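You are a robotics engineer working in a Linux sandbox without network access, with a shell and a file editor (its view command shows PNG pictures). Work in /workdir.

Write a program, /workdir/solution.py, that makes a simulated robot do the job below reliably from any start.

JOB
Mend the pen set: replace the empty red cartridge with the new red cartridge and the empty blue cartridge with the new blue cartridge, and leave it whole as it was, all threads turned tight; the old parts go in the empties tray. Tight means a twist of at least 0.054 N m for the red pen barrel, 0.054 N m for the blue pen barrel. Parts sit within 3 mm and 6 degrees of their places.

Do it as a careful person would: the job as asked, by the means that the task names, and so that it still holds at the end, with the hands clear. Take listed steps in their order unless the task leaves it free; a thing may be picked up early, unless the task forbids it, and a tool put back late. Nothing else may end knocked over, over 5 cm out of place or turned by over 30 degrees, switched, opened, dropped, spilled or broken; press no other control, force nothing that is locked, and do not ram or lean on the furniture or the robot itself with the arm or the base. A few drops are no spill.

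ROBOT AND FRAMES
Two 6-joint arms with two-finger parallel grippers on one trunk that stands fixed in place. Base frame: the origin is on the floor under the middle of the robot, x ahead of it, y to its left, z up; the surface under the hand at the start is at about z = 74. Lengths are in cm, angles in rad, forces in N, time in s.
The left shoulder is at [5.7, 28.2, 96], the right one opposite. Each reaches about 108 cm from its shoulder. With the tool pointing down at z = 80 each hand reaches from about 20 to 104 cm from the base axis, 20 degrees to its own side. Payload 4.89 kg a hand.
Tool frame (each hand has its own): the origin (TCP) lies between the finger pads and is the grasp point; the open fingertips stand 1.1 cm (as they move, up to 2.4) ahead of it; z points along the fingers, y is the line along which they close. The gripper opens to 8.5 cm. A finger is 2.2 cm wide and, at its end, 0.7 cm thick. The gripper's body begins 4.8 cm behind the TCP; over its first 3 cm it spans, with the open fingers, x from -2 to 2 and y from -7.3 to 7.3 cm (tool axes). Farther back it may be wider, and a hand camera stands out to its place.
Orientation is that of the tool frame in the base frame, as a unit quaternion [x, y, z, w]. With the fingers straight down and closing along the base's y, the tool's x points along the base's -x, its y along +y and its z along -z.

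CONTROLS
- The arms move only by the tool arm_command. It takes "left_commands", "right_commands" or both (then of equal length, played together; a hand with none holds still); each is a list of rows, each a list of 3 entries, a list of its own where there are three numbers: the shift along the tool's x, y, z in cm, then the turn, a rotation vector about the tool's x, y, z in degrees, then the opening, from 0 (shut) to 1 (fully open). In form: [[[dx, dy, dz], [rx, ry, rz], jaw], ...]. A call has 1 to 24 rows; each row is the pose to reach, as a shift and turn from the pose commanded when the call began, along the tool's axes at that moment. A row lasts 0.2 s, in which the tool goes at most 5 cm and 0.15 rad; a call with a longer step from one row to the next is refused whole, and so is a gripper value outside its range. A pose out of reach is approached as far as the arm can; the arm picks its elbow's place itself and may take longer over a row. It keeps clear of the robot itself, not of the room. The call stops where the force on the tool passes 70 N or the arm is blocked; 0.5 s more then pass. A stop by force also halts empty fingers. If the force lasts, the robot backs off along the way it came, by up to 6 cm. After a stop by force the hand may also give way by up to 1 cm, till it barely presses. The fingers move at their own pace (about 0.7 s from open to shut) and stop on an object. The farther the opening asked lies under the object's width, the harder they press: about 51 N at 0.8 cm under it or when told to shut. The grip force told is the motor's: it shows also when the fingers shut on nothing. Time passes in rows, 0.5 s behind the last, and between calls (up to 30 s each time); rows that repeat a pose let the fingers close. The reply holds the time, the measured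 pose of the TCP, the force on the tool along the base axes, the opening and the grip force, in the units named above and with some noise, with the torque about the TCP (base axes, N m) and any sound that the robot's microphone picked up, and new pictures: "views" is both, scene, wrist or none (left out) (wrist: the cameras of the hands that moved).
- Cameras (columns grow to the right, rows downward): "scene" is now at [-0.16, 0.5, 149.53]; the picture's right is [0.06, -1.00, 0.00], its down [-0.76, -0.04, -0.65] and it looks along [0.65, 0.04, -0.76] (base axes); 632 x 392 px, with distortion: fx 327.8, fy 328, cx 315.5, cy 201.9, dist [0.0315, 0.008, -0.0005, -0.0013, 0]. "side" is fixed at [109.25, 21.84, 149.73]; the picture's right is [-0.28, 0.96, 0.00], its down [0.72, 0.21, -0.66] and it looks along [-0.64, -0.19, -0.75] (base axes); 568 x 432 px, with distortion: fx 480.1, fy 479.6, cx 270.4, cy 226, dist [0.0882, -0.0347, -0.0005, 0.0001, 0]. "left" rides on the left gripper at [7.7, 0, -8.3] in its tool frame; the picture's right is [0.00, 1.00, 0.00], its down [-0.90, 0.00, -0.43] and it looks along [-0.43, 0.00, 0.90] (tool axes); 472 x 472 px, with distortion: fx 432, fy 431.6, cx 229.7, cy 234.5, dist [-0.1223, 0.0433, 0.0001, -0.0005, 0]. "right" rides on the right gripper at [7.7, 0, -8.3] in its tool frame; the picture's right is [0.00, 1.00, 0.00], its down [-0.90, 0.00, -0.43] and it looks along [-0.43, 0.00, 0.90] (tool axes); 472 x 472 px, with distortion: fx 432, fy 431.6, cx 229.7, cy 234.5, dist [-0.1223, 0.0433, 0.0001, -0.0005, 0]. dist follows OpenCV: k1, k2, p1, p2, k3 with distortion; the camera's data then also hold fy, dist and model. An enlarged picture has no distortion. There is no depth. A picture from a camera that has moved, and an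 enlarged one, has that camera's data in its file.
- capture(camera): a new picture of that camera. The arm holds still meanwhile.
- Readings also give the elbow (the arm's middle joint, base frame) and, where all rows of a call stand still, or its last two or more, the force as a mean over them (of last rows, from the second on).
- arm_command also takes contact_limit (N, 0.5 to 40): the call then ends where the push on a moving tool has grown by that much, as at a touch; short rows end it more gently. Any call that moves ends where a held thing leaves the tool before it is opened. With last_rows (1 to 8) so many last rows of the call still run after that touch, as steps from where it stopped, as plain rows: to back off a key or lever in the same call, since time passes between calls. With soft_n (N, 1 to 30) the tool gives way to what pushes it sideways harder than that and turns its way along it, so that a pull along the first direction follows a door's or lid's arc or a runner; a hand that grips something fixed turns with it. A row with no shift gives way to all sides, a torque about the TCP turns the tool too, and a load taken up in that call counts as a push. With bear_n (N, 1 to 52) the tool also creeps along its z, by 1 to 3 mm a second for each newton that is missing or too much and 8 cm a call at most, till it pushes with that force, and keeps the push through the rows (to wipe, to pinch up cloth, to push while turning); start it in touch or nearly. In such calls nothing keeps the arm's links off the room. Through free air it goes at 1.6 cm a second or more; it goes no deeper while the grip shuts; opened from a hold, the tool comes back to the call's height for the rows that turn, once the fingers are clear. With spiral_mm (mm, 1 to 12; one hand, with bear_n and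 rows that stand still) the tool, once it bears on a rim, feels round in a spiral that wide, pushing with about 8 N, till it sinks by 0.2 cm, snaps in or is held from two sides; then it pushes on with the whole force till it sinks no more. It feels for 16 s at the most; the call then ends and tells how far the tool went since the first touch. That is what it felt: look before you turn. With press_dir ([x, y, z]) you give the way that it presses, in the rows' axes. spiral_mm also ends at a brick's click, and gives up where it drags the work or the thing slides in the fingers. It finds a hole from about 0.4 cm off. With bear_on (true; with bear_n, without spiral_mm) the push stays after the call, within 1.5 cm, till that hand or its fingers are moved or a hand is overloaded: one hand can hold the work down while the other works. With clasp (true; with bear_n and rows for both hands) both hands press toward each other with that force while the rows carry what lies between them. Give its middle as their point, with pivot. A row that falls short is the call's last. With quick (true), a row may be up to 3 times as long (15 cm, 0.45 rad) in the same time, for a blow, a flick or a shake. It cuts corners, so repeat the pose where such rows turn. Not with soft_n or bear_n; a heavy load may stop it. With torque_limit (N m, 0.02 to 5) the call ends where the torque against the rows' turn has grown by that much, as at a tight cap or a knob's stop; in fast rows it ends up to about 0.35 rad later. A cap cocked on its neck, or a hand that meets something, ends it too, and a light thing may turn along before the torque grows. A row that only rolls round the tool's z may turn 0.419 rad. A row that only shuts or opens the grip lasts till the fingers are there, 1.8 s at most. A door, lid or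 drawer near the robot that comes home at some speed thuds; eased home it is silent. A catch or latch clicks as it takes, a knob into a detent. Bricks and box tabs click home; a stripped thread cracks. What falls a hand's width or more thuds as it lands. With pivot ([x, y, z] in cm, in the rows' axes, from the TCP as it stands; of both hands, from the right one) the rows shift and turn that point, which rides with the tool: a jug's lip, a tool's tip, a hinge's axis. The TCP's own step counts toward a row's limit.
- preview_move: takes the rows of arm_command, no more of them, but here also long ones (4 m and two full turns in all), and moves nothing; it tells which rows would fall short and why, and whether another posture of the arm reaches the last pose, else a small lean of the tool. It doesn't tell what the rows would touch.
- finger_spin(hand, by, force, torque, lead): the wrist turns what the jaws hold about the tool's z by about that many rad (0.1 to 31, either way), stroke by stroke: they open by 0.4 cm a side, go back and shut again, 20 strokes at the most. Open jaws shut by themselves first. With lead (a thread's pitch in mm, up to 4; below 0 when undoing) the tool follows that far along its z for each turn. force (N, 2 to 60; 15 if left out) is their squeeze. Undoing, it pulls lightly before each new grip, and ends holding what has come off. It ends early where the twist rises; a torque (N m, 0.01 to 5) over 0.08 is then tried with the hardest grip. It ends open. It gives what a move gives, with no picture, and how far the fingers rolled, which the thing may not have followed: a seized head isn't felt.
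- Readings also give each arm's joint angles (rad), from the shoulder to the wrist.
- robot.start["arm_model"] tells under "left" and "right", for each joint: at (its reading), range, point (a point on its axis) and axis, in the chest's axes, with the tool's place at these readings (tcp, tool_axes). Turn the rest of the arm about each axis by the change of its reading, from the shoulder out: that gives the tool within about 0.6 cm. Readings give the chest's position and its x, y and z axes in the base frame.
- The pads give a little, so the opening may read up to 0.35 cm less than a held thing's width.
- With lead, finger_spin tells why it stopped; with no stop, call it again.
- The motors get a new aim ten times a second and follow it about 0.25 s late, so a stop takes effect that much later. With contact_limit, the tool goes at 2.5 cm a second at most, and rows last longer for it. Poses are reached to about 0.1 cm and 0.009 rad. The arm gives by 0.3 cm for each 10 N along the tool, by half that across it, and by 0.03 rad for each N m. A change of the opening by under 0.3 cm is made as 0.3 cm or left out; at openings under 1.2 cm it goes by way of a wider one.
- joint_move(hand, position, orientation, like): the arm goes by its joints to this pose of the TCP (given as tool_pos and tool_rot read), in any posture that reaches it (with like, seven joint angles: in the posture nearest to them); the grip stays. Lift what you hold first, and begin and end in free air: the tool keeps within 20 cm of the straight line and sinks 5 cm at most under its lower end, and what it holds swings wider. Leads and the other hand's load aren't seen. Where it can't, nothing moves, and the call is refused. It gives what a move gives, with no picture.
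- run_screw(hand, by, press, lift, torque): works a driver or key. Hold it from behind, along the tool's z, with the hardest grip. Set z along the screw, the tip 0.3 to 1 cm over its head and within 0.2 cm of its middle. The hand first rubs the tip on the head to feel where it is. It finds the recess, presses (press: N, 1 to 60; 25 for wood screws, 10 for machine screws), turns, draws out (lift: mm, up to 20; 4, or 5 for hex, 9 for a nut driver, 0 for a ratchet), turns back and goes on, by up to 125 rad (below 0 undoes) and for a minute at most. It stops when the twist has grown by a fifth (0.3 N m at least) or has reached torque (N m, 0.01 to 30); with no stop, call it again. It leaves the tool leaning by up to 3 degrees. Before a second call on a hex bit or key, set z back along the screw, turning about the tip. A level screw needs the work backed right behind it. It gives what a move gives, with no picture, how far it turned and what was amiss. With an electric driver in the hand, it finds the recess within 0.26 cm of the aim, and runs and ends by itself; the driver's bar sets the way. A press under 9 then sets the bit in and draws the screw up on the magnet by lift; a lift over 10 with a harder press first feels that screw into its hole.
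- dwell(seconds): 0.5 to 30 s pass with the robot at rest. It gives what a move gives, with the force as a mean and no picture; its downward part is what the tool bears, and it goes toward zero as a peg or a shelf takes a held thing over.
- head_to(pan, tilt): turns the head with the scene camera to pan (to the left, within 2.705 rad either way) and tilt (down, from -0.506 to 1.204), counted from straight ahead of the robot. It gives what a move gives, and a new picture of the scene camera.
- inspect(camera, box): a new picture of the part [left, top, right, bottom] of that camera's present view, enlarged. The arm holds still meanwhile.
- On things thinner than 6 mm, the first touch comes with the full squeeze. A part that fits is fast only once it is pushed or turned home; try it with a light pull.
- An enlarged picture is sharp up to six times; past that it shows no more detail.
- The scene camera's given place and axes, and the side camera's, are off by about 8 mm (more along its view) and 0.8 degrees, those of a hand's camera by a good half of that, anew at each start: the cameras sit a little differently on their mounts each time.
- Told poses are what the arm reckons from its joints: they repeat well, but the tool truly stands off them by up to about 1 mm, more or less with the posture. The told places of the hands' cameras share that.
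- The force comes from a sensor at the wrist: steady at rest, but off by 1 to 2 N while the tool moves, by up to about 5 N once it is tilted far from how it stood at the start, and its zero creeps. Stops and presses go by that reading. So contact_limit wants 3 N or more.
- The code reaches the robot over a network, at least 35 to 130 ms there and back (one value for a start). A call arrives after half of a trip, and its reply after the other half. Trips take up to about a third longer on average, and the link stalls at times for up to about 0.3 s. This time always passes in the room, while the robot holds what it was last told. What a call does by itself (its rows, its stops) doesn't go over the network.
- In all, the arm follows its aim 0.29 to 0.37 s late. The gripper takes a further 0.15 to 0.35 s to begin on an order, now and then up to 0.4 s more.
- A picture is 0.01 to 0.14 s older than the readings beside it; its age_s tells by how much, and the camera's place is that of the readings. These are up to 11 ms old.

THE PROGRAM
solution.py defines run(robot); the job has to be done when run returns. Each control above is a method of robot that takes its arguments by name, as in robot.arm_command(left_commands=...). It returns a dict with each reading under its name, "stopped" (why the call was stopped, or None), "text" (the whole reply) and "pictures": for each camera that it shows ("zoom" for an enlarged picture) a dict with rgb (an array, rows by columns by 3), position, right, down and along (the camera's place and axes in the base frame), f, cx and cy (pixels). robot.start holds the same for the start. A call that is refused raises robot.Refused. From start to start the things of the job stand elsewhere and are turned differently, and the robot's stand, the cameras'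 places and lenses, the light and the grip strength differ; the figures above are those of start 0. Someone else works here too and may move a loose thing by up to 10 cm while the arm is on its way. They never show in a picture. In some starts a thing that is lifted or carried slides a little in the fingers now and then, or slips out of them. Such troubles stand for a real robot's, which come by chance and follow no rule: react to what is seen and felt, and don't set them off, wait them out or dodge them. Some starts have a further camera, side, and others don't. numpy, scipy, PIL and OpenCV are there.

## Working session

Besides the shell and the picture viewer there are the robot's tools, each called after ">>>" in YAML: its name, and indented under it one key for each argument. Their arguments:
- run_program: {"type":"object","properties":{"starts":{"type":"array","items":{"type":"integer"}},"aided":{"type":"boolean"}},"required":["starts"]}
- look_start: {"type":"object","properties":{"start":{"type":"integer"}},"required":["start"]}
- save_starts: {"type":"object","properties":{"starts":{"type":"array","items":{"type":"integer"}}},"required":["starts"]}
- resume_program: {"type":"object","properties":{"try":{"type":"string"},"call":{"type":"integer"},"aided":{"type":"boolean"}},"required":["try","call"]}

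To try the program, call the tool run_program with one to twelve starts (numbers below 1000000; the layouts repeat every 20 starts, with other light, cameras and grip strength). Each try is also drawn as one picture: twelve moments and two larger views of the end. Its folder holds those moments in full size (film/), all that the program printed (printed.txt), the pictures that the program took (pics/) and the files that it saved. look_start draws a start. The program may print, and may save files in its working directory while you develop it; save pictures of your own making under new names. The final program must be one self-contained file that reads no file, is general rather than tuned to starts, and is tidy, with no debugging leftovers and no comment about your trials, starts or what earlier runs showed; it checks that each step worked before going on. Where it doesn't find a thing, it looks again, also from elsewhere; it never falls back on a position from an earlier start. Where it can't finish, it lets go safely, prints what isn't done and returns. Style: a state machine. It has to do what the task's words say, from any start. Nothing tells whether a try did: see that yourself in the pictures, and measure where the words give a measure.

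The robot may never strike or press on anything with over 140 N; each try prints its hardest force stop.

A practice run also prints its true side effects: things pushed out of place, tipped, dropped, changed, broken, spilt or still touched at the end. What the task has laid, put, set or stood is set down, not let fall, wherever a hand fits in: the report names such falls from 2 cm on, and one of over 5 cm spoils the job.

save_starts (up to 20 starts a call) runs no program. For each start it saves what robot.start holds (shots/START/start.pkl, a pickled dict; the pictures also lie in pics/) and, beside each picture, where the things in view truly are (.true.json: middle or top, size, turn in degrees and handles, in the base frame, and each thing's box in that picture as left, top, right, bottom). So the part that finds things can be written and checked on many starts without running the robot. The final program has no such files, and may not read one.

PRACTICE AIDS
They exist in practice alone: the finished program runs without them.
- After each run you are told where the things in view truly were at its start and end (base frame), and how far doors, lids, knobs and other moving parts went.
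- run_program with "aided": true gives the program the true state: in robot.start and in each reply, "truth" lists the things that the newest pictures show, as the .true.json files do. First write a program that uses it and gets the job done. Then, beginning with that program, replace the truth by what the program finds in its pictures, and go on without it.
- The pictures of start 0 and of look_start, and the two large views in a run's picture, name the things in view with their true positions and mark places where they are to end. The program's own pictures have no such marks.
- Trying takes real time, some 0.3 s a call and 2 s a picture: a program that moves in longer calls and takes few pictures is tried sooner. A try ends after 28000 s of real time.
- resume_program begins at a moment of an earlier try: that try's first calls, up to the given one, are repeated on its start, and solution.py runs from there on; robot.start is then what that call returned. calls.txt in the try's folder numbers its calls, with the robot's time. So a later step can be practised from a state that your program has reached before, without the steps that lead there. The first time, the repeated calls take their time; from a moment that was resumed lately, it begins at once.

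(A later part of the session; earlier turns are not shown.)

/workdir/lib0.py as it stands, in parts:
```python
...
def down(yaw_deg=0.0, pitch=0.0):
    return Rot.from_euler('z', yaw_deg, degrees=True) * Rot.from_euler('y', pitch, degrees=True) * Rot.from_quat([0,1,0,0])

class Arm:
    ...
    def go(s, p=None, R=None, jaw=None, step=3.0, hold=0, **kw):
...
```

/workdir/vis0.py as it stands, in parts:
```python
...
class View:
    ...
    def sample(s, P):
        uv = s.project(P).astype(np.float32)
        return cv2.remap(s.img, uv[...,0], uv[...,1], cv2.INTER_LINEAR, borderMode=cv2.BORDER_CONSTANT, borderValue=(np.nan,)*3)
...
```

>>> run_program:
  starts: [12,13,14,15,16,17,18,19,7,27,47,21]
  aided: true

```text
start 12: the program ran to its end; ended at 99 s after 64 calls; force stops 0; side effects: none; picture: runs/014_start12/film.png
truly, at the start (base frame, cm): pen stand middle [77.6, -8.2, 77.3], turned -93.0 degrees; red nib section middle [77.8, -4.0, 79.3], turned -93.0 degrees; red cartridge middle [71.8, -30.7, 77.1], turned -89.0 degrees; red pen barrel middle [77.8, -4.0, 84.2], turned -93.0 degrees; blue nib section middle [77.4, -12.4, 79.3], turned -93.0 degrees; blue cartridge middle [76.0, -22.6, 77.1], turned -89.0 degrees; blue pen barrel middle [77.4, -12.4, 84.2], turned -93.0 degrees; empties tray top [68.4, 13.7, 75.2], turned -89.0 degrees; empties tray middle [68.4, 13.7, 76.0], turned -89.0 degrees; barrel rest middle [78.4, 13.9, 76.2], turned -89.0 degrees; black cartridge middle [71.7, -26.7, 77.1], turned -89.0 degrees; green cartridge middle [71.6, -22.7, 77.1], turned -89.0 degrees; cartridge holder middle [73.9, -26.7, 75.6], turned -89.0 degrees; teal work mat middle [72.4, -6.2, 74.4], turned -89.0 degrees
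truly, at the end (base frame, cm): pen stand middle [77.6, -8.2, 77.3], turned -93.0 degrees; red nib section middle [77.8, -4.0, 79.3], turned -93.0 degrees; red cartridge middle [71.8, -30.7, 77.1], turned -89.0 degrees; red pen barrel middle [77.8, -4.0, 84.2], turned -93.0 degrees; blue nib section middle [77.4, -12.4, 79.3], turned -93.0 degrees; blue cartridge middle [76.0, -22.6, 77.1], turned -88.0 degrees; blue pen barrel middle [77.4, -12.4, 84.2], turned -93.0 degrees; empties tray top [68.4, 13.7, 75.2], turned -89.0 degrees; green cartridge middle [71.6, -22.8, 77.1], turned -88.0 degrees; black cartridge middle [71.7, -26.7, 77.1], turned -89.0 degrees; cartridge holder middle [73.9, -26.7, 75.6], turned -89.0 degrees; teal work mat middle [72.4, -6.2, 74.4], turned -89.0 degrees; empties tray middle [68.4, 13.7, 76.0], turned -89.0 degrees; barrel rest middle [78.4, 13.9, 76.2], turned -89.0 degrees; tester pen leaflet middle [100.1, -12.8, 87.3], turned -88.0 degrees

start 13: the program ran to its end; ended at 95 s after 64 calls; force stops 0; side effects: none; picture: runs/014_start13/film.png
truly, at the start (base frame, cm): pen stand middle [64.1, -4.9, 77.3], turned -71.0 degrees; red nib section middle [62.7, -0.9, 79.3], turned -71.0 degrees; red cartridge middle [62.6, -32.5, 77.1], turned -88.0 degrees; red pen barrel middle [62.7, -0.9, 84.2], turned -71.0 degrees; blue nib section middle [65.4, -8.9, 79.3], turned -71.0 degrees; blue cartridge middle [66.8, -24.4, 77.1], turned -88.0 degrees; blue pen barrel middle [65.4, -8.9, 84.2], turned -71.0 degrees; empties tray top [59.0, 11.9, 75.2], turned -88.0 degrees; black cartridge middle [62.5, -28.5, 77.1], turned -88.0 degrees; green cartridge middle [62.4, -24.5, 77.1], turned -88.0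 degrees; cartridge holder middle [64.7, -28.4, 75.6], turned -88.0 degrees; empties tray middle [59.0, 11.9, 76.0], turned -88.0 degrees; teal work mat middle [63.1, -8.0, 74.4], turned -88.0 degrees; barrel rest middle [69.0, 12.2, 76.2], turned -88.0 degrees
truly, at the end (base frame, cm): pen stand middle [64.1, -4.9, 77.3], turned -71.0 degrees; red nib section middle [62.7, -0.9, 79.3], turned -71.0 degrees; red cartridge middle [62.6, -32.4, 77.1], turned -88.0 degrees; red pen barrel middle [62.7, -0.9, 84.2], turned -71.0 degrees; blue nib section middle [65.4, -8.9, 79.3], turned -71.0 degrees; blue cartridge middle [66.8, -24.3, 77.1], turned -88.0 degrees; blue pen barrel middle [65.4, -8.9, 84.2], turned -71.0 degrees; empties tray top [59.0, 11.9, 75.2], turned -88.0 degrees; green cartridge middle [62.4, -24.4, 77.1], turned -88.0 degrees; black cartridge middle [62.5, -28.4, 77.1], turned -88.0 degrees; cartridge holder middle [64.7, -28.4, 75.6], turned -88.0 degrees; teal work mat middle [63.1, -8.0, 74.4], turned -88.0 degrees; empties tray middle [59.0, 11.9, 76.0], turned -88.0 degrees; barrel rest middle [69.0, 12.2, 76.2], turned -88.0 degrees; tester pen leaflet middle [89.3, -7.2, 87.3], turned -90.0 degrees

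start 14: the program ran to its end; ended at 95 s after 63 calls; force stops 0; side effects: none; picture: runs/014_start14/film.png
truly, at the start (base frame, cm): pen stand middle [66.8, -4.1, 77.3], turned -79.0 degrees; red nib section middle [66.0, 0.0, 79.3], turned -79.0 degrees; red cartridge middle [62.0, -26.5, 77.1], turned -89.0 degrees; red pen barrel middle [66.0, 0.0, 84.2], turned -79.0 degrees; blue nib section middle [67.6, -8.3, 79.3], turned -79.0 degrees; blue cartridge middle [66.3, -18.5, 77.1], turned -89.0 degrees; blue pen barrel middle [67.6, -8.3, 84.2], turned -79.0 degrees; empties tray top [52.7, -5.8, 75.2], turned -91.0 degrees; black cartridge middle [62.0, -22.5, 77.1], turned -89.0 degrees; barrel rest middle [69.1, 18.1, 76.2], turned -89.0 degrees; green cartridge middle [61.9, -18.5, 77.1], turned -89.0 degrees; cartridge holder middle [64.2, -22.5, 75.6], turned -89.0 degrees; mounting board middle [65.0, -68.0, 90.1], turned -90.0 degrees; teal work mat middle [62.9, -2.0, 74.4], turned -89.0 degrees; empties tray middle [52.7, -5.8, 76.0], turned -91.0 degrees
truly, at the end (base frame, cm): pen stand middle [66.8, -4.1, 77.3], turned -79.0 degrees; red nib section middle [66.0, 0.0, 79.3], turned -79.0 degrees; red cartridge middle [52.3, -12.4, 75.2], turned -104.0 degrees; red pen barrel middle [66.0, 0.0, 84.2], turned -79.0 degrees; blue nib section middle [67.6, -8.3, 79.3], turned -79.0 degrees; blue cartridge middle [66.3, -18.5, 77.1], turned -89.0 degrees; blue pen barrel middle [67.6, -8.3, 84.2], turned -79.0 degrees; empties tray top [52.7, -5.8, 75.2], turned -91.0 degrees; green cartridge middle [61.9, -18.5, 77.1], turned -49.0 degrees; black cartridge middle [62.0, -22.5, 77.1], turned -89.0 degrees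; cartridge holder middle [64.2, -22.5, 75.6], turned -89.0 degrees; empties tray middle [52.7, -5.8, 76.0], turned -91.0 degrees; teal work mat middle [62.9, -2.0, 74.4], turned -89.0 degrees; barrel rest middle [69.1, 18.1, 76.2], turned -89.0 degrees; tester pen leaflet middle [89.6, -6.9, 87.3], turned -92.0 degrees

start 15: the program ran to its end; ended at 96 s after 64 calls; force stops 0; side effects: none; picture: runs/014_start15/film.png
truly, at the start (base frame, cm): pen stand middle [64.0, 7.6, 77.3], turned -115.0 degrees; red nib section middle [65.8, 11.4, 79.3], turned -115.0 degrees; red cartridge middle [66.7, -16.3, 77.1], turned -90.0 degrees; red pen barrel middle [65.8, 11.4, 84.2], turned -115.0 degrees; blue nib section middle [62.3, 3.8, 79.3], turned -115.0 degrees; blue cartridge middle [71.2, -8.3, 77.1], turned -90.0 degrees; blue pen barrel middle [62.3, 3.8, 84.2], turned -115.0 degrees; empties tray top [64.8, 28.2, 75.2], turned -90.0 degrees; black cartridge middle [66.8, -12.3, 77.1], turned -90.0 degrees; green cartridge middle [66.8, -8.3, 77.1], turned -90.0 degrees; cartridge holder middle [69.0, -12.3, 75.6], turned -90.0 degrees; empties tray middle [64.8, 28.2, 76.0], turned -90.0 degrees; teal work mat middle [68.1, 8.2, 74.4], turned -90.0 degrees; barrel rest middle [74.8, 28.1, 76.2], turned -90.0 degrees; tester pen leaflet middle [93.7, 2.2, 87.3], turned -90.0 degrees
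truly, at the end (base frame, cm): pen stand middle [64.0, 7.6, 77.3], turned -115.0 degrees; red nib section middle [65.8, 11.4, 79.3], turned -115.0 degrees; red cartridge middle [66.8, -16.2, 77.1], turned -90.0 degrees; red pen barrel middle [65.8, 11.4, 84.2], turned -115.0 degrees; blue nib section middle [62.3, 3.8, 79.3], turned -115.0 degrees; blue cartridge middle [71.2, -8.2, 77.1], turned -77.0 degrees; blue pen barrel middle [62.3, 3.8, 84.2], turned -115.0 degrees; empties tray top [64.8, 28.2, 75.2], turned -90.0 degrees; green cartridge middle [66.7, -8.2, 77.1], turned -90.0 degrees; black cartridge middle [66.8, -12.2, 77.1], turned -90.0 degrees; cartridge holder middle [69.0, -12.2, 75.6], turned -90.0 degrees; teal work mat middle [68.1, 8.2, 74.4], turned -90.0 degrees; empties tray middle [64.8, 28.2, 76.0], turned -90.0 degrees; tester pen leaflet middle [93.7, 2.2, 87.3], turned -90.0 degrees; barrel rest middle [74.8, 28.1, 76.2], turned -90.0 degrees

start 16: the program ran to its end; ended at 84 s after 63 calls; force stops 0; side effects: none; picture: runs/014_start16/film.png
truly, at the start (base frame, cm): pen stand middle [66.9, -11.5, 77.3], turned -97.0 degrees; red nib section middle [67.4, -7.3, 79.3], turned -97.0 degrees; red cartridge middle [62.4, -33.0, 77.1], turned -90.0 degrees; red pen barrel middle [67.4, -7.3, 84.2], turned -97.0 degrees; blue nib section middle [66.3, -15.6, 79.3], turned -97.0 degrees; blue cartridge middle [66.8, -25.0, 77.1], turned -90.0 degrees; blue pen barrel middle [66.3, -15.6, 84.2], turned -97.0 degrees; empties tray top [60.1, 11.5, 75.2], turned -90.0 degrees; black cartridge middle [62.4, -29.0, 77.1], turned -90.0 degrees; empties tray middle [60.1, 11.5, 76.0], turned -90.0 degrees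; green cartridge middle [62.4, -25.0, 77.1], turned -90.0 degrees; cartridge holder middle [64.6, -29.0, 75.6], turned -90.0 degrees; barrel rest middle [70.1, 11.5, 76.2], turned -90.0 degrees; teal work mat middle [63.6, -8.5, 74.4], turned -90.0 degrees; mounting board middle [65.0, -78.0, 90.1], turned -90.0 degrees
truly, at the end (base frame, cm): pen stand middle [66.9, -11.5, 77.3], turned -97.0 degrees; red nib section middle [67.4, -7.3, 79.3], turned -97.0 degrees; red cartridge middle [52.6, -18.9, 75.2], turned -109.0 degrees; red pen barrel middle [67.4, -7.3, 84.2], turned -97.0 degrees; blue nib section middle [66.3, -15.6, 79.3], turned -97.0 degrees; blue cartridge middle [66.9, -25.0, 77.1], turned -90.0 degrees; blue pen barrel middle [66.3, -15.6, 84.2], turned -97.0 degrees; empties tray top [60.1, 11.5, 75.2], turned -90.0 degrees; green cartridge middle [62.5, -24.9, 77.1], turned -90.0 degrees; black cartridge middle [62.4, -29.0, 77.1], turned -90.0 degrees; cartridge holder middle [64.6, -29.0, 75.6], turned -90.0 degrees; teal work mat middle [63.6, -8.5, 74.4], turned -90.0 degrees; empties tray middle [60.1, 11.5, 76.0], turned -90.0 degrees; barrel rest middle [70.1, 11.5, 76.2], turned -90.0 degrees; tester pen leaflet middle [90.2, -6.6, 87.3], turned -94.0 degrees

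start 17: the program ran to its end; ended at 85 s after 60 calls; force stops 0; side effects: none; picture: runs/014_start17/film.png
truly, at the start (base frame, cm): pen stand middle [63.4, 4.9, 77.3], turned -103.0 degrees; red nib section middle [64.4, 9.0, 79.3], turned -103.0 degrees; red cartridge middle [60.9, -17.8, 77.1], turned -91.0 degrees; red pen barrel middle [64.4, 9.0, 84.2], turned -103.0 degrees; blue nib section middle [62.5, 0.8, 79.3], turned -103.0 degrees; blue cartridge middle [65.4, -9.8, 77.1], turned -91.0 degrees; blue pen barrel middle [62.5, 0.8, 84.2], turned -103.0 degrees; empties tray top [59.1, 26.7, 75.2], turned -91.0 degrees; empties tray middle [59.1, 26.7, 76.0], turned -91.0 degrees; barrel rest middle [69.1, 26.6, 76.2], turned -91.0 degrees; black cartridge middle [60.9, -13.8, 77.1], turned -91.0 degrees; green cartridge middle [61.0, -9.8, 77.1], turned -91.0 degrees; cartridge holder middle [63.1, -13.8, 75.6], turned -91.0 degrees; teal work mat middle [62.4, 6.7, 74.4], turned -91.0 degrees
truly, at the end (base frame, cm): pen stand middle [63.4, 4.9, 77.3], turned -103.0 degrees; red nib section middle [64.4, 9.0, 79.3], turned -103.0 degrees; red cartridge middle [60.9, -17.7, 77.1], turned -90.0 degrees; red pen barrel middle [64.4, 9.0, 84.2], turned -103.0 degrees; blue nib section middle [62.5, 0.8, 79.3], turned -103.0 degrees; blue cartridge middle [65.4, -9.8, 77.1], turned -91.0 degrees; blue pen barrel middle [62.5, 0.8, 84.2], turned -103.0 degrees; empties tray top [59.1, 26.7, 75.2], turned -91.0 degrees; green cartridge middle [61.0, -9.7, 77.1], turned -79.0 degrees; black cartridge middle [60.9, -13.7, 77.1], turned -90.0 degrees; cartridge holder middle [63.1, -13.7, 75.6], turned -90.0 degrees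; teal work mat middle [62.4, 6.7, 74.4], turned -91.0 degrees; empties tray middle [59.1, 26.7, 76.0], turned -91.0 degrees; barrel rest middle [69.1, 26.6, 76.2], turned -91.0 degrees; tester pen leaflet middle [90.1, 1.9, 87.3], turned -91.0 degrees

start 18: the program ran to its end; ended at 92 s after 64 calls; force stops 0; side effects: none; picture: runs/014_start18/film.png
truly, at the start (base frame, cm): pen stand middle [64.3, -4.8, 77.3], turned -64.0 degrees; red nib section middle [62.4, -1.1, 79.3], turned -64.0 degrees; red cartridge middle [62.3, -32.3, 77.1], turned -91.0 degrees; red pen barrel middle [62.4, -1.1, 84.2], turned -64.0 degrees; blue nib section middle [66.2, -8.6, 79.3], turned -64.0 degrees; blue cartridge middle [66.8, -24.3, 77.1], turned -91.0 degrees; blue pen barrel middle [66.2, -8.6, 84.2], turned -64.0 degrees; empties tray top [60.5, 12.2, 75.2], turned -91.0 degrees; black cartridge middle [62.4, -28.3, 77.1], turned -91.0 degrees; empties tray middle [60.5, 12.2, 76.0], turned -91.0 degrees; green cartridge middle [62.4, -24.3, 77.1], turned -91.0 degrees; cartridge holder middle [64.6, -28.3, 75.6], turned -91.0 degrees; barrel rest middle [70.5, 12.1, 76.2], turned -91.0 degrees; teal work mat middle [63.8, -7.8, 74.4], turned -91.0 degrees; tester pen leaflet middle [90.1, -7.6, 87.3], turned -90.0 degrees
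truly, at the end (base frame, cm): pen stand middle [64.3, -4.8, 77.3], turned -64.0 degrees; red nib section middle [62.4, -1.1, 79.3], turned -64.0 degrees; red cartridge middle [62.3, -32.3, 77.1], turned -91.0 degrees; red pen barrel middle [62.4, -1.1, 84.2], turned -64.0 degrees; blue nib section middle [66.2, -8.6, 79.3], turned -64.0 degrees; blue cartridge middle [66.8, -24.3, 77.1], turned -91.0 degrees; blue pen barrel middle [66.2, -8.6, 84.2], turned -64.0 degrees; empties tray top [60.5, 12.2, 75.2], turned -91.0 degrees; green cartridge middle [62.4, -24.3, 77.1], turned -91.0 degrees; black cartridge middle [62.4, -28.3, 77.1], turned -91.0 degrees; cartridge holder middle [64.6, -28.3, 75.6], turned -91.0 degrees; teal work mat middle [63.8, -7.8, 74.4], turned -91.0 degrees; empties tray middle [60.5, 12.2, 76.0], turned -91.0 degrees; barrel rest middle [70.5, 12.1, 76.2], turned -91.0 degrees; tester pen leaflet middle [90.1, -7.6, 87.3], turned -90.0 degrees

start 19: the program ran to its end; ended at 92 s after 64 calls; force stops 0; side effects: none; picture: runs/014_start19/film.png
truly, at the start (base frame, cm): pen stand middle [75.1, -8.2, 77.3], turned -86.0 degrees; red nib section middle [74.9, -4.1, 79.3], turned -86.0 degrees; red cartridge middle [71.9, -35.4, 77.1], turned -91.0 degrees; red pen barrel middle [74.9, -4.1, 84.2], turned -86.0 degrees; blue nib section middle [75.4, -12.4, 79.3], turned -86.0 degrees; blue cartridge middle [76.4, -27.4, 77.1], turned -91.0 degrees; blue pen barrel middle [75.4, -12.4, 84.2], turned -86.0 degrees; empties tray top [70.1, 9.1, 75.2], turned -91.0 degrees; empties tray middle [70.1, 9.1, 76.0], turned -91.0 degrees; black cartridge middle [71.9, -31.4, 77.1], turned -91.0 degrees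; green cartridge middle [72.0, -27.4, 77.1], turned -91.0 degrees; cartridge holder middle [74.1, -31.4, 75.6], turned -91.0 degrees; barrel rest middle [80.1, 9.0, 76.2], turned -91.0 degrees; teal work mat middle [73.4, -10.9, 74.4], turned -91.0 degrees
truly, at the end (base frame, cm): pen stand middle [75.1, -8.2, 77.3], turned -86.0 degrees; red nib section middle [74.9, -4.1, 79.3], turned -86.0 degrees; red cartridge middle [71.9, -35.2, 77.1], turned -128.0 degrees; red pen barrel middle [74.9, -4.1, 84.2], turned -86.0 degrees; blue nib section middle [75.4, -12.4, 79.3], turned -86.0 degrees; blue cartridge middle [76.3, -27.3, 77.1], turned -90.0 degrees; blue pen barrel middle [75.4, -12.4, 84.2], turned -86.0 degrees; empties tray top [70.1, 9.1, 75.2], turned -91.0 degrees; green cartridge middle [71.9, -27.3, 77.1], turned -90.0 degrees; black cartridge middle [71.9, -31.3, 77.1], turned -90.0 degrees; cartridge holder middle [74.1, -31.3, 75.6], turned -90.0 degrees; teal work mat middle [73.4, -10.9, 74.4], turned -91.0 degrees; empties tray middle [70.1, 9.1, 76.0], turned -91.0 degrees; barrel rest middle [80.1, 9.0, 76.2], turned -91.0 degrees; tester pen leaflet middle [100.6, -8.1, 87.3], turned -93.0 degrees

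start 7: the program ran to its end; ended at 93 s after 64 calls; force stops 0; side effects: none; picture: runs/014_start7/film.png
truly, at the start (base frame, cm): pen stand middle [71.9, 0.6, 77.3], turned -92.0 degrees; red nib section middle [72.0, 4.8, 79.3], turned -92.0 degrees; red cartridge middle [66.9, -21.1, 77.1], turned -89.0 degrees; red pen barrel middle [72.0, 4.8, 84.2], turned -92.0 degrees; blue nib section middle [71.7, -3.6, 79.3], turned -92.0 degrees; blue cartridge middle [71.2, -13.0, 77.1], turned -89.0 degrees; blue pen barrel middle [71.7, -3.6, 84.2], turned -92.0 degrees; empties tray top [63.9, 23.4, 75.2], turned -89.0 degrees; empties tray middle [63.9, 23.4, 76.0], turned -89.0 degrees; barrel rest middle [73.9, 23.5, 76.2], turned -89.0 degrees; mounting board middle [70.0, -63.0, 90.1], turned -90.0 degrees; black cartridge middle [66.8, -17.1, 77.1], turned -89.0 degrees; cartridge holder middle [69.0, -17.0, 75.6], turned -89.0 degrees; teal work mat middle [67.7, 3.4, 74.4], turned -89.0 degrees; green cartridge middle [66.8, -13.1, 77.1], turned -89.0 degrees; glue tin middle [90.0, -63.0, 90.9], turned 180.0 degrees
truly, at the end (base frame, cm): pen stand middle [71.9, 0.6, 77.3], turned -92.0 degrees; red nib section middle [72.0, 4.8, 79.3], turned -92.0 degrees; red cartridge middle [66.8, -21.1, 77.1], turned -89.0 degrees; red pen barrel middle [72.0, 4.8, 84.2], turned -92.0 degrees; blue nib section middle [71.7, -3.6, 79.3], turned -92.0 degrees; blue cartridge middle [71.1, -12.9, 77.1], turned -89.0 degrees; blue pen barrel middle [71.7, -3.6, 84.2], turned -92.0 degrees; empties tray top [63.9, 23.4, 75.2], turned -89.0 degrees; green cartridge middle [66.8, -13.1, 77.1], turned -89.0 degrees; black cartridge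 middle [66.8, -17.1, 77.1], turned -89.0 degrees; cartridge holder middle [69.0, -17.0, 75.6], turned -89.0 degrees; teal work mat middle [67.7, 3.4, 74.4], turned -89.0 degrees; empties tray middle [63.9, 23.4, 76.0], turned -89.0 degrees; barrel rest middle [73.9, 23.5, 76.2], turned -89.0 degrees; tester pen leaflet middle [93.8, 3.4, 87.3], turned -89.0 degrees

start 27: the program ran to its end; ended at 92 s after 64 calls; force stops 0; side effects: none; picture: runs/014_start27/film.png
truly, at the start (base frame, cm): pen stand middle [71.9, 0.6, 77.3], turned -92.0 degrees; red nib section middle [72.0, 4.8, 79.3], turned -92.0 degrees; red cartridge middle [66.9, -21.1, 77.1], turned -89.0 degrees; red pen barrel middle [72.0, 4.8, 84.2], turned -92.0 degrees; blue nib section middle [71.7, -3.6, 79.3], turned -92.0 degrees; blue cartridge middle [71.2, -13.0, 77.1], turned -89.0 degrees; blue pen barrel middle [71.7, -3.6, 84.2], turned -92.0 degrees; empties tray top [63.9, 23.4, 75.2], turned -89.0 degrees; empties tray middle [63.9, 23.4, 76.0], turned -89.0 degrees; black cartridge middle [66.8, -17.1, 77.1], turned -89.0 degrees; green cartridge middle [66.8, -13.1, 77.1], turned -89.0 degrees; teal work mat middle [67.7, 3.4, 74.4], turned -89.0 degrees; cartridge holder middle [69.0, -17.0, 75.6], turned -89.0 degrees; barrel rest middle [73.9, 23.5, 76.2], turned -89.0 degrees
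truly, at the end (base frame, cm): pen stand middle [71.9, 0.6, 77.3], turned -92.0 degrees; red nib section middle [72.0, 4.8, 79.3], turned -92.0 degrees; red cartridge middle [66.9, -21.0, 77.1], turned -89.0 degrees; red pen barrel middle [72.0, 4.8, 84.2], turned -92.0 degrees; blue nib section middle [71.7, -3.6, 79.3], turned -92.0 degrees; blue cartridge middle [71.2, -12.9, 77.1], turned -89.0 degrees; blue pen barrel middle [71.7, -3.6, 84.2], turned -92.0 degrees; empties tray top [63.9, 23.4, 75.2], turned -89.0 degrees; green cartridge middle [66.7, -12.9, 77.1], turned -89.0 degrees; black cartridge middle [66.8, -17.0, 77.1], turned -89.0 degrees; cartridge holder middle [69.0, -16.9, 75.6], turned -89.0 degrees; teal work mat middle [67.7, 3.4, 74.4], turned -89.0 degrees; empties tray middle [63.9, 23.4, 76.0], turned -89.0 degrees; barrel rest middle [73.9, 23.5, 76.2], turned -89.0 degrees; tester pen leaflet middle [93.8, 3.4, 87.3], turned -89.0 degrees

start 47: the program ran to its end; ended at 90 s after 64 calls; force stops 0; side effects: none; picture: runs/014_start47/film.png
truly, at the start (base frame, cm): pen stand middle [71.9, 0.6, 77.3], turned -92.0 degrees; red nib section middle [72.0, 4.8, 79.3], turned -92.0 degrees; red cartridge middle [66.9, -21.1, 77.1], turned -89.0 degrees; red pen barrel middle [72.0, 4.8, 84.2], turned -92.0 degrees; blue nib section middle [71.7, -3.6, 79.3], turned -92.0 degrees; blue cartridge middle [71.2, -13.0, 77.1], turned -89.0 degrees; blue pen barrel middle [71.7, -3.6, 84.2], turned -92.0 degrees; empties tray top [63.9, 23.4, 75.2], turned -89.0 degrees; empties tray middle [63.9, 23.4, 76.0], turned -89.0 degrees; black cartridge middle [66.8, -17.1, 77.1], turned -89.0 degrees; green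 cartridge middle [66.8, -13.1, 77.1], turned -89.0 degrees; barrel rest middle [73.9, 23.5, 76.2], turned -89.0 degrees; teal work mat middle [67.7, 3.4, 74.4], turned -89.0 degrees; cartridge holder middle [69.0, -17.0, 75.6], turned -89.0 degrees
truly, at the end (base frame, cm): pen stand middle [71.9, 0.6, 77.3], turned -92.0 degrees; red cartridge middle [66.9, -21.0, 77.1], turned -89.0 degrees; red pen barrel middle [72.0, 4.8, 84.2], turned -92.0 degrees; blue nib section middle [71.7, -3.6, 79.3], turned -92.0 degrees; blue cartridge middle [71.2, -13.0, 77.1], turned -89.0 degrees; blue pen barrel middle [71.7, -3.6, 84.2], turned -92.0 degrees; empties tray top [63.9, 23.4, 75.2], turned -89.0 degrees; green cartridge middle [66.8, -13.1, 77.1], turned -89.0 degrees; black cartridge middle [66.8, -17.1, 77.1], turned -89.0 degrees; cartridge holder middle [69.0, -17.0, 75.6], turned -89.0 degrees; teal work mat middle [67.7, 3.4, 74.4], turned -89.0 degrees; empties tray middle [63.9, 23.4, 76.0], turned -89.0 degrees; barrel rest middle [73.9, 23.5, 76.2], turned -89.0 degrees; tester pen leaflet middle [93.8, 3.4, 87.3], turned -89.0 degrees

start 21: the program ran to its end; ended at 93 s after 64 calls; force stops 0; side effects: none; picture: runs/014_start21/film.png
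truly, at the start (base frame, cm): pen stand middle [61.3, -2.6, 77.3], turned -99.0 degrees; red nib section middle [61.9, 1.6, 79.3], turned -99.0 degrees; red cartridge middle [62.4, -26.3, 77.1], turned -90.0 degrees; red pen barrel middle [61.9, 1.6, 84.2], turned -99.0 degrees; blue nib section middle [60.6, -6.7, 79.3], turned -99.0 degrees; blue cartridge middle [66.8, -18.2, 77.1], turned -90.0 degrees; blue pen barrel middle [60.6, -6.7, 84.2], turned -99.0 degrees; empties tray top [60.1, 18.2, 75.2], turned -90.0 degrees; barrel rest middle [70.1, 18.3, 76.2], turned -90.0 degrees; empties tray middle [60.1, 18.2, 76.0], turned -90.0 degrees; black cartridge middle [62.4, -22.3, 77.1], turned -90.0 degrees; cartridge holder middle [64.6, -22.2, 75.6], turned -90.0 degrees; green cartridge middle [62.4, -18.3, 77.1], turned -90.0 degrees; mounting board middle [65.0, -73.0, 90.1], turned -90.0 degrees; tester pen leaflet middle [89.2, 0.3, 87.3], turned -91.0 degrees; teal work mat middle [63.6, -1.7, 74.4], turned -90.0 degrees
truly, at the end (base frame, cm): pen stand middle [61.2, -2.6, 77.3], turned -99.0 degrees; red nib section middle [61.9, 1.6, 79.3], turned -99.0 degrees; red cartridge middle [62.5, -26.1, 77.1], turned -89.0 degrees; red pen barrel middle [61.9, 1.6, 84.2], turned -99.0 degrees; blue nib section middle [60.6, -6.7, 79.3], turned -99.0 degrees; blue cartridge middle [66.8, -18.1, 77.1], turned -90.0 degrees; blue pen barrel middle [60.6, -6.7, 84.2], turned -99.0 degrees; empties tray top [60.1, 18.2, 75.2], turned -90.0 degrees; green cartridge middle [62.5, -18.1, 77.1], turned -89.0 degrees; black cartridge middle [62.4, -22.1, 77.1], turned -90.0 degrees; cartridge holder middle [64.6, -22.1, 75.6], turned -90.0 degrees; teal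 work mat middle [63.6, -1.7, 74.4], turned -90.0 degrees; empties tray middle [60.1, 18.2, 76.0], turned -90.0 degrees; barrel rest middle [70.1, 18.3, 76.2], turned -90.0 degrees; tester pen leaflet middle [89.2, 0.3, 87.3], turned -91.0 degrees
```

```bash
cd /workdir && for s in 12 13 14 15 16 17 18 19 7 27 47 21; do echo == $s; grep -E "MOVED|ODD|unseen|lost" runs/014_start$s/log.txt | cut -c1-130 | head -14; done
```

```text
== 12
== 13
== 14
red cartridge carry 50.6 [ -0.63  -1.88 -18.79] 90 0.0 93.99 stopped in row 7 (right hand): the held thing left the tool; the comm
red cartridge lost 53.2 [ -0.63  -1.89 -18.78] 90 0.0 93.98   ODD
== 15
== 16
red cartridge carry 43.8 [ -0.75  -1.92 -18.75] 90 0.0 93.95 stopped in row 7 (right hand): the held thing left the tool; the comm
red cartridge lost 46.2 [ -0.75  -1.92 -18.76] 90 0.0 93.96   ODD
== 17
green cartridge lift1 80.3 [ 0.07 -0.08 -4.92] 2 0.0 82.02   ODD
green cartridge lost 82.3 [ 0.04  0.01 -4.93] 0 0.0 82.03 stopped in row 1 (right hand): the held thing left the tool; the command
== 18
== 19
== 7
== 27
== 47
== 21
```

```bash
cd /workdir
cat > exp2.py <<'EOF'

def run(robot):
    L=Arm(robot,'left'); R=Arm(robot,'right'); D=[]
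    R.go([55,-35,105])
    for yaw in (0,90):
        L.go([58,2,112],down(0,-0)*Rot.from_euler('z',-yaw,degrees=True))
        L.go([58,2,112],down(0,-32)*Rot.from_euler('z',-yaw,degrees=True))
        for j in ((1,0.3,0) if yaw==0 else (0,)):
            L.go(jaw=j); r=L.go(hold=2)
            sc=robot.capture(camera='scene')['pictures']['scene']
            p=np.array(r['left_tool_pos'])-8*Rot.from_quat(r['left_tool_rot']).as_matrix()[:,2]-sc['position']
            u=sc['cx']+sc['f']*p@sc['right']/(p@sc['along']); v=sc['cy']+sc['f']*p@sc['down']/(p@sc['along'])
            z=robot.inspect(camera='scene',box=[int(u-75),int(max(0,v-75)),int(u+75),int(v+75)])['pictures']['zoom']
            D.append(dict(pic=z,pos=r['left_tool_pos'],rot=r['left_tool_rot'],w=r['left_grip_width']))
    pickle.dump(dict(D=D,model=robot.start['arm_model']),open('data.pkl','wb'))
EOF
cat lib0.py exp2.py > solution.py
```

```text
(no output)
```

>>> run_program:
  starts: [0]

```text
start 0: the program ran to its end; ended at 22 s after 21 calls; force stops 0; side effects: none; picture: runs/015_start0/film.png
truly, at the start (base frame, cm): pen stand middle [60.7, 5.0, 77.3], turned -93.0 degrees; red nib section middle [60.9, 9.2, 79.3], turned -93.0 degrees; red cartridge middle [61.3, -17.0, 77.1], turned -91.0 degrees; red pen barrel middle [60.9, 9.2, 84.2], turned -93.0 degrees; blue nib section middle [60.5, 0.8, 79.3], turned -93.0 degrees; blue cartridge middle [65.8, -9.1, 77.1], turned -91.0 degrees; blue pen barrel middle [60.5, 0.8, 84.2], turned -93.0 degrees; empties tray top [59.6, 27.5, 75.2], turned -91.0 degrees; black cartridge middle [61.4, -13.0, 77.1], turned -91.0 degrees; green cartridge middle [61.4, -9.0, 77.1], turned -91.0 degrees; cartridge holder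 middle [63.6, -13.0, 75.6], turned -91.0 degrees; empties tray middle [59.6, 27.5, 76.0], turned -91.0 degrees; teal work mat middle [62.8, 7.5, 74.4], turned -91.0 degrees; barrel rest middle [69.6, 27.4, 76.2], turned -91.0 degrees; tester pen leaflet middle [89.7, 8.3, 87.3], turned -89.0 degrees
truly, at the end (base frame, cm): pen stand middle [60.7, 5.0, 77.3], turned -93.0 degrees; red nib section middle [60.9, 9.2, 79.3], turned -93.0 degrees; red cartridge middle [61.3, -17.0, 77.1], turned -91.0 degrees; red pen barrel middle [60.9, 9.2, 84.2], turned -93.0 degrees; blue nib section middle [60.5, 0.8, 79.3], turned -93.0 degrees; blue cartridge middle [65.8, -9.1, 77.1], turned -91.0 degrees; blue pen barrel middle [60.5, 0.8, 84.2], turned -93.0 degrees; empties tray top [59.6, 27.5, 75.2], turned -91.0 degrees; mounting board middle [65.0, -63.0, 90.1], turned -90.0 degrees; black cartridge middle [61.4, -13.0, 77.1], turned -91.0 degrees; green cartridge middle [61.4, -9.0, 77.1], turned -91.0 degrees; cartridge holder middle [63.6, -13.0, 75.6], turned -91.0 degrees; teal work mat middle [62.8, 7.5, 74.4], turned -91.0 degrees; tester pen leaflet middle [89.7, 8.3, 87.3], turned -89.0 degrees; glue tin middle [85.0, -63.0, 90.9], turned 180.0 degrees; empties tray middle [59.6, 27.5, 76.0], turned -91.0 degrees
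```

```bash
cd /workdir && cat > g1.py <<'EOF'
import pickle
from vis0 import *
from PIL import Image, ImageDraw
d=pickle.load(open('runs/015_start0/data.pkl','rb'))
print([ (j['at'],j['range']) for j in d['model']['left']['joints']] if 'joints' in d['model']['left'] else d['model']['left'])
ims=[]
for i,x in enumerate(d['D']):
    v=View(x['pic']); R=Rot.from_quat(x['rot']).as_matrix(); p=np.array(x['pos'])
    a=np.arange(-13,13,0.05); z=np.arange(-26,5,0.05)
    A,Z=np.meshgrid(a,z)
    ax=R[:,1] if i<3 else R[:,0]
    P=p+A[...,None]*ax+Z[...,None]*R[:,2]
    im=np.nan_to_num(v.sample(P)); im=(255*(im/255)**0.6).astype(np.uint8)
    im=Image.fromarray(im); dr=ImageDraw.Draw(im)
    for t in range(-12,13,2):
        dr.line([((t+13)*20,0),((t+13)*20,620)],fill=(255,0,0) if t==0 else (0,255,255),width=1); dr.text(((t+13)*20+2,605),str(t),fill=(255,0,0))
    for t in range(-24,5,2):
        dr.line([(0,(t+26)*20),(520,(t+26)*20)],fill=(255,0,0) if t==0 else (0,255,255),width=1); dr.text((2,(t+26)*20),str(t),fill=(255,0,0))
    ims.append(im)
W=Image.new('RGB',(520*4,620))
for k,im in enumerate(ims): W.paste(im,(520*k,0))
W.save('v/grip.png')
EOF
python3 g1.py
```

```text
{'at': [0.0192, 0.09163, 0.00017, 1.6064, 1.69873, 1.57184, 0.02094], 'range': [[-2.96706, 2.96706], [-1.65806, 1.95477], [0.0, 0.0], [0.03491, 2.86234], [-1.15192, 4.76475], [-2.96706, 2.96706], [-3.05433, 3.05433]], 'point': [[6.0, 42.0, 0.0], [5.73, 28.2, 0.0], [5.73, 28.2, 0.0], [9.88, 41.23, 42.32], [48.75, 40.48, 37.34], [48.51, 27.78, 37.34], [58.51, 27.6, 27.35]], 'axis': [[0.0, 0.0, -1.0], [0.0193, 0.9998, 0.0], [0.0, 0.0, 0.0], [0.0193, 0.9998, 0.0], [-0.0193, -0.9998, 0.0], [0.9998, -0.0193, 0.0005], [-0.0006, -0.001, 1.0]], 'slides': [False, False, False, False, False, False, False], 'tcp':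 [58.52, 27.61, 13.14], 'tool_axes': [[-1.0, -0.0017, -0.0006], [-0.0017, 1.0, 0.001], [0.0006, 0.001, -1.0]]}
```

View /workdir/v/grip.png

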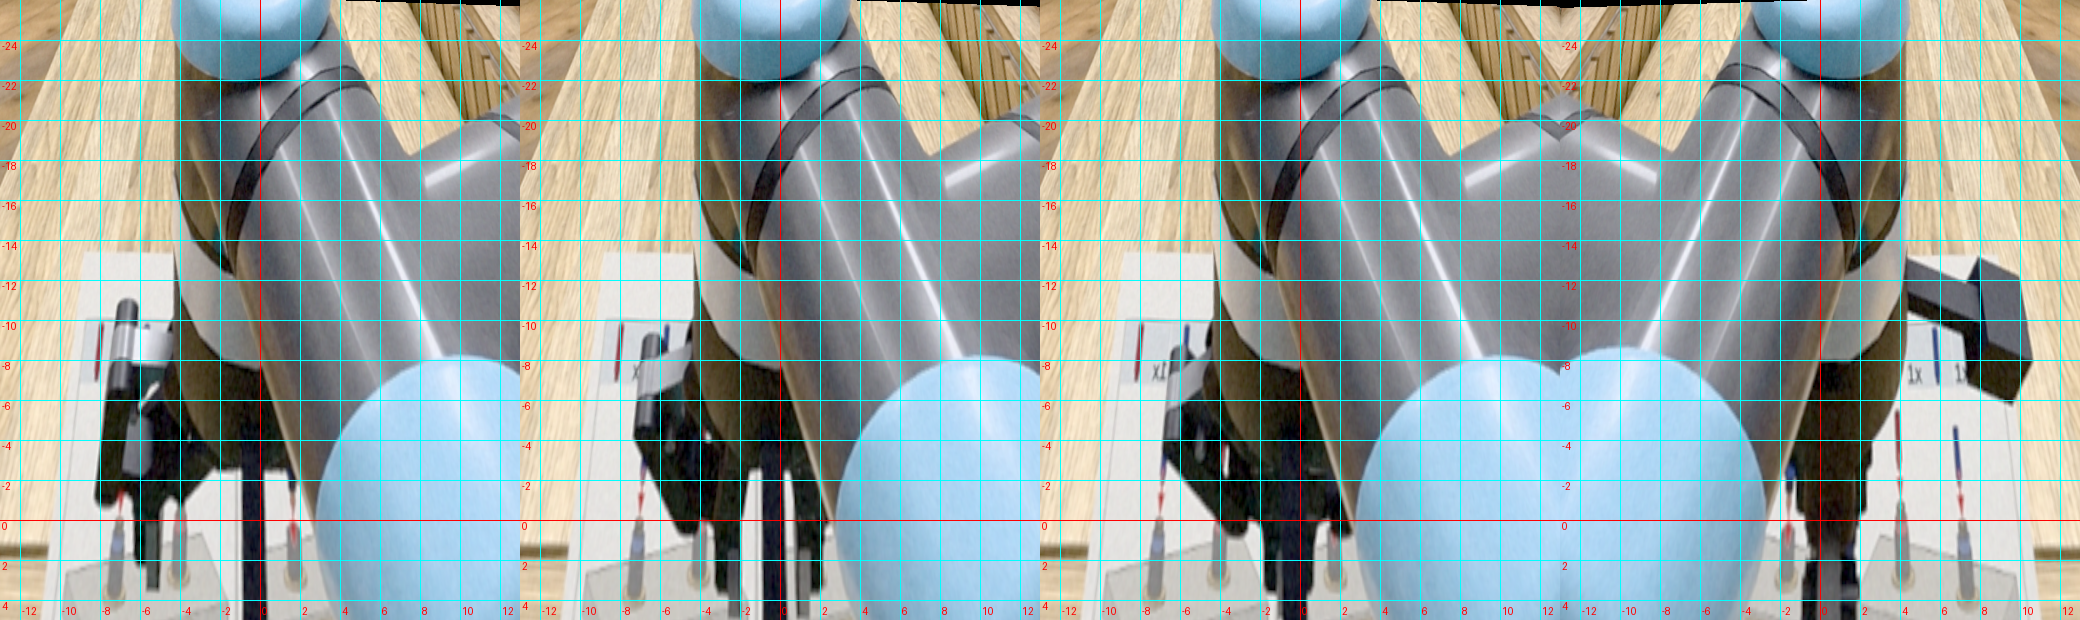

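```bash
cd /workdir && sed -i 's/down(0,-32)/down(0,32)/' exp2.py && cat lib0.py exp2.py > solution.py && cat runs/009_start0/solution.py | tail -45
```

```text
            s.last = s.r.arm_command(**{s.h+'_commands': rows}, **kw)
            s.p = s.p + s.R.apply(d*m/n); s.R = s.R*Rot.from_rotvec(rv*m/n); s.jaw = jaw
            if s.last['stopped']:
                s.sync(); break
            if m == n: break
        return s.last
def show(tag, r, h):
    print(tag, 't', r['t'], r[h+'_tool_pos'], r[h+'_tool_rot'], 'F', r[h+'_wrist_force'], 'T', r[h+'_wrist_torque'], 'w', r[h+'_grip_width'], r[h+'_finger_force'], 'stop', r['stopped'])
def truth(r):
    return {t['name']: t for t in r['truth'] if 'centre' in t} if isinstance(r['truth'], list) else r['truth']
import time
def tr(r, *names):
    for t in r['truth']:
        if any(n in t['name'] for n in names): print('   ', t)
def brief(r, h='left'):
    o = 'right' if h=='left' else 'left'
    return ' | '.join(l for l in r['text'].split('\n') if not l.startswith((o,'chest','head',h+'_elbow',h+'_joint')))
def run(robot):
    L = Arm(robot,'left'); R = Arm(robot,'right'); R.R=down(0); R.jaw=0.3; L.jaw=0; L.R=down(0)
    r = R.go([60.9,9.25,95]); r = R.go(R=down(87))
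    r = L.go([69.7,30.4,90]); r = L.go([69.7,30.4,83], views='wrist'); show('over', r,'left'); tr(r,'red pen')
    r = L.go([69.7,30.4,79.5], step=0.3, contact_limit=4); show('peg', r,'left'); print(brief(r))
    r = L.go(jaw=0.35, hold=1, views='wrist'); show('open', r,'left'); tr(r,'red pen','rest')
    r = L.go([69.7,30.4,92], step=2); r = L.go(jaw=0)
    S=np.array([60.7,5.0,77.15]); u=np.array([0.052,0.9986,0]); a=40
    Rh = Rot.from_euler('z',-3,degrees=True)*Rot.from_euler('x',-a,degrees=True)*down(0)
    print(Rh.apply([0,0,1]))
    tip = S+u*7.0
    p = tip - Rh.apply([0,0,2.4]) + [0,0,0.45]
    r = L.go(p+u*5+[0,0,8], Rh); show('h', r,'left')
    r = L.go(p+[0,0,0.8], step=2); show('h', r,'left')
    dn = list(Rh.inv().apply([0,0,-1]))
    r = L.go(p-[0,0,1], step=0.2, contact_limit=4); show('touch', r,'left'); print(brief(r))
    r = robot.arm_command(left_commands=[[[0,0,0],[0,0,0],0]]*6, bear_n=25, press_dir=dn, bear_on=True); print(brief(r))
    r = R.go([60.9,9.25,84.3], step=1, views='both'); show('r', r, 'right'); show('l', r, 'left')
    r = R.go(jaw=0.0, hold=2); show('grip', r, 'right')
    r = robot.inspect(camera='scene', box=[240,130,360,230])
    r = robot.inspect(camera='side', box=[200,170,380,320])
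    for i in range(14):
        r = R.go(R.p+[0,0,0.1], hold=2); show('pull', r, 'right'); print(r.get('right_mean force'), r['left_wrist_force'], r['left_tool_pos'], [(k,r[k]) for k in r if 'sound' in k or 'hear' in k])
    r = R.go(R.p+[0,0,1], step=0.5, views='wrist'); show('pull', r, 'right'); tr(r,'red','stand')
    r = robot.inspect(camera='right', box=[170,200,290,320])
    r = R.go(R.p+[0,0,2], step=0.5, views='wrist'); show('pull', r, 'right'); tr(r,'red','stand')
    r = robot.inspect(camera='right', box=[170,200,290,320])
    r = robot.inspect(camera='side', box=[240,220,320,300])
```

>>> run_program:
  starts: [0]
  aided: true

```text
start 0: the program ran to its end; ended at 22 s after 21 calls; force stops 0; side effects: none; picture: runs/016_start0/film.png
truly, at the start (base frame, cm): pen stand middle [60.7, 5.0, 77.3], turned -93.0 degrees; red nib section middle [60.9, 9.2, 79.3], turned -93.0 degrees; red cartridge middle [61.3, -17.0, 77.1], turned -91.0 degrees; red pen barrel middle [60.9, 9.2, 84.2], turned -93.0 degrees; blue nib section middle [60.5, 0.8, 79.3], turned -93.0 degrees; blue cartridge middle [65.8, -9.1, 77.1], turned -91.0 degrees; blue pen barrel middle [60.5, 0.8, 84.2], turned -93.0 degrees; empties tray top [59.6, 27.5, 75.2], turned -91.0 degrees; black cartridge middle [61.4, -13.0, 77.1], turned -91.0 degrees; green cartridge middle [61.4, -9.0, 77.1], turned -91.0 degrees; cartridge holder middle [63.6, -13.0, 75.6], turned -91.0 degrees; empties tray middle [59.6, 27.5, 76.0], turned -91.0 degrees; teal work mat middle [62.8, 7.5, 74.4], turned -91.0 degrees; barrel rest middle [69.6, 27.4, 76.2], turned -91.0 degrees; tester pen leaflet middle [89.7, 8.3, 87.3], turned -89.0 degrees
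truly, at the end (base frame, cm): pen stand middle [60.7, 5.0, 77.3], turned -93.0 degrees; red nib section middle [60.9, 9.2, 79.3], turned -93.0 degrees; red cartridge middle [61.3, -17.0, 77.1], turned -91.0 degrees; red pen barrel middle [60.9, 9.2, 84.2], turned -93.0 degrees; blue nib section middle [60.5, 0.8, 79.3], turned -93.0 degrees; blue cartridge middle [65.8, -9.1, 77.1], turned -91.0 degrees; blue pen barrel middle [60.5, 0.8, 84.2], turned -93.0 degrees; empties tray top [59.6, 27.5, 75.2], turned -91.0 degrees; mounting board middle [65.0, -63.0, 90.1], turned -90.0 degrees; black cartridge middle [61.4, -13.0, 77.1], turned -91.0 degrees; green cartridge middle [61.4, -9.0, 77.1], turned -91.0 degrees; cartridge holder middle [63.6, -13.0, 75.6], turned -91.0 degrees; teal work mat middle [62.8, 7.5, 74.4], turned -91.0 degrees; tester pen leaflet middle [89.7, 8.3, 87.3], turned -89.0 degrees; empties tray middle [59.6, 27.5, 76.0], turned -91.0 degrees
```

```bash
cd /workdir && sed -i 's/015_start0/016_start0/; /^print/d' g1.py && python3 g1.py
```

```text
(no output)
```

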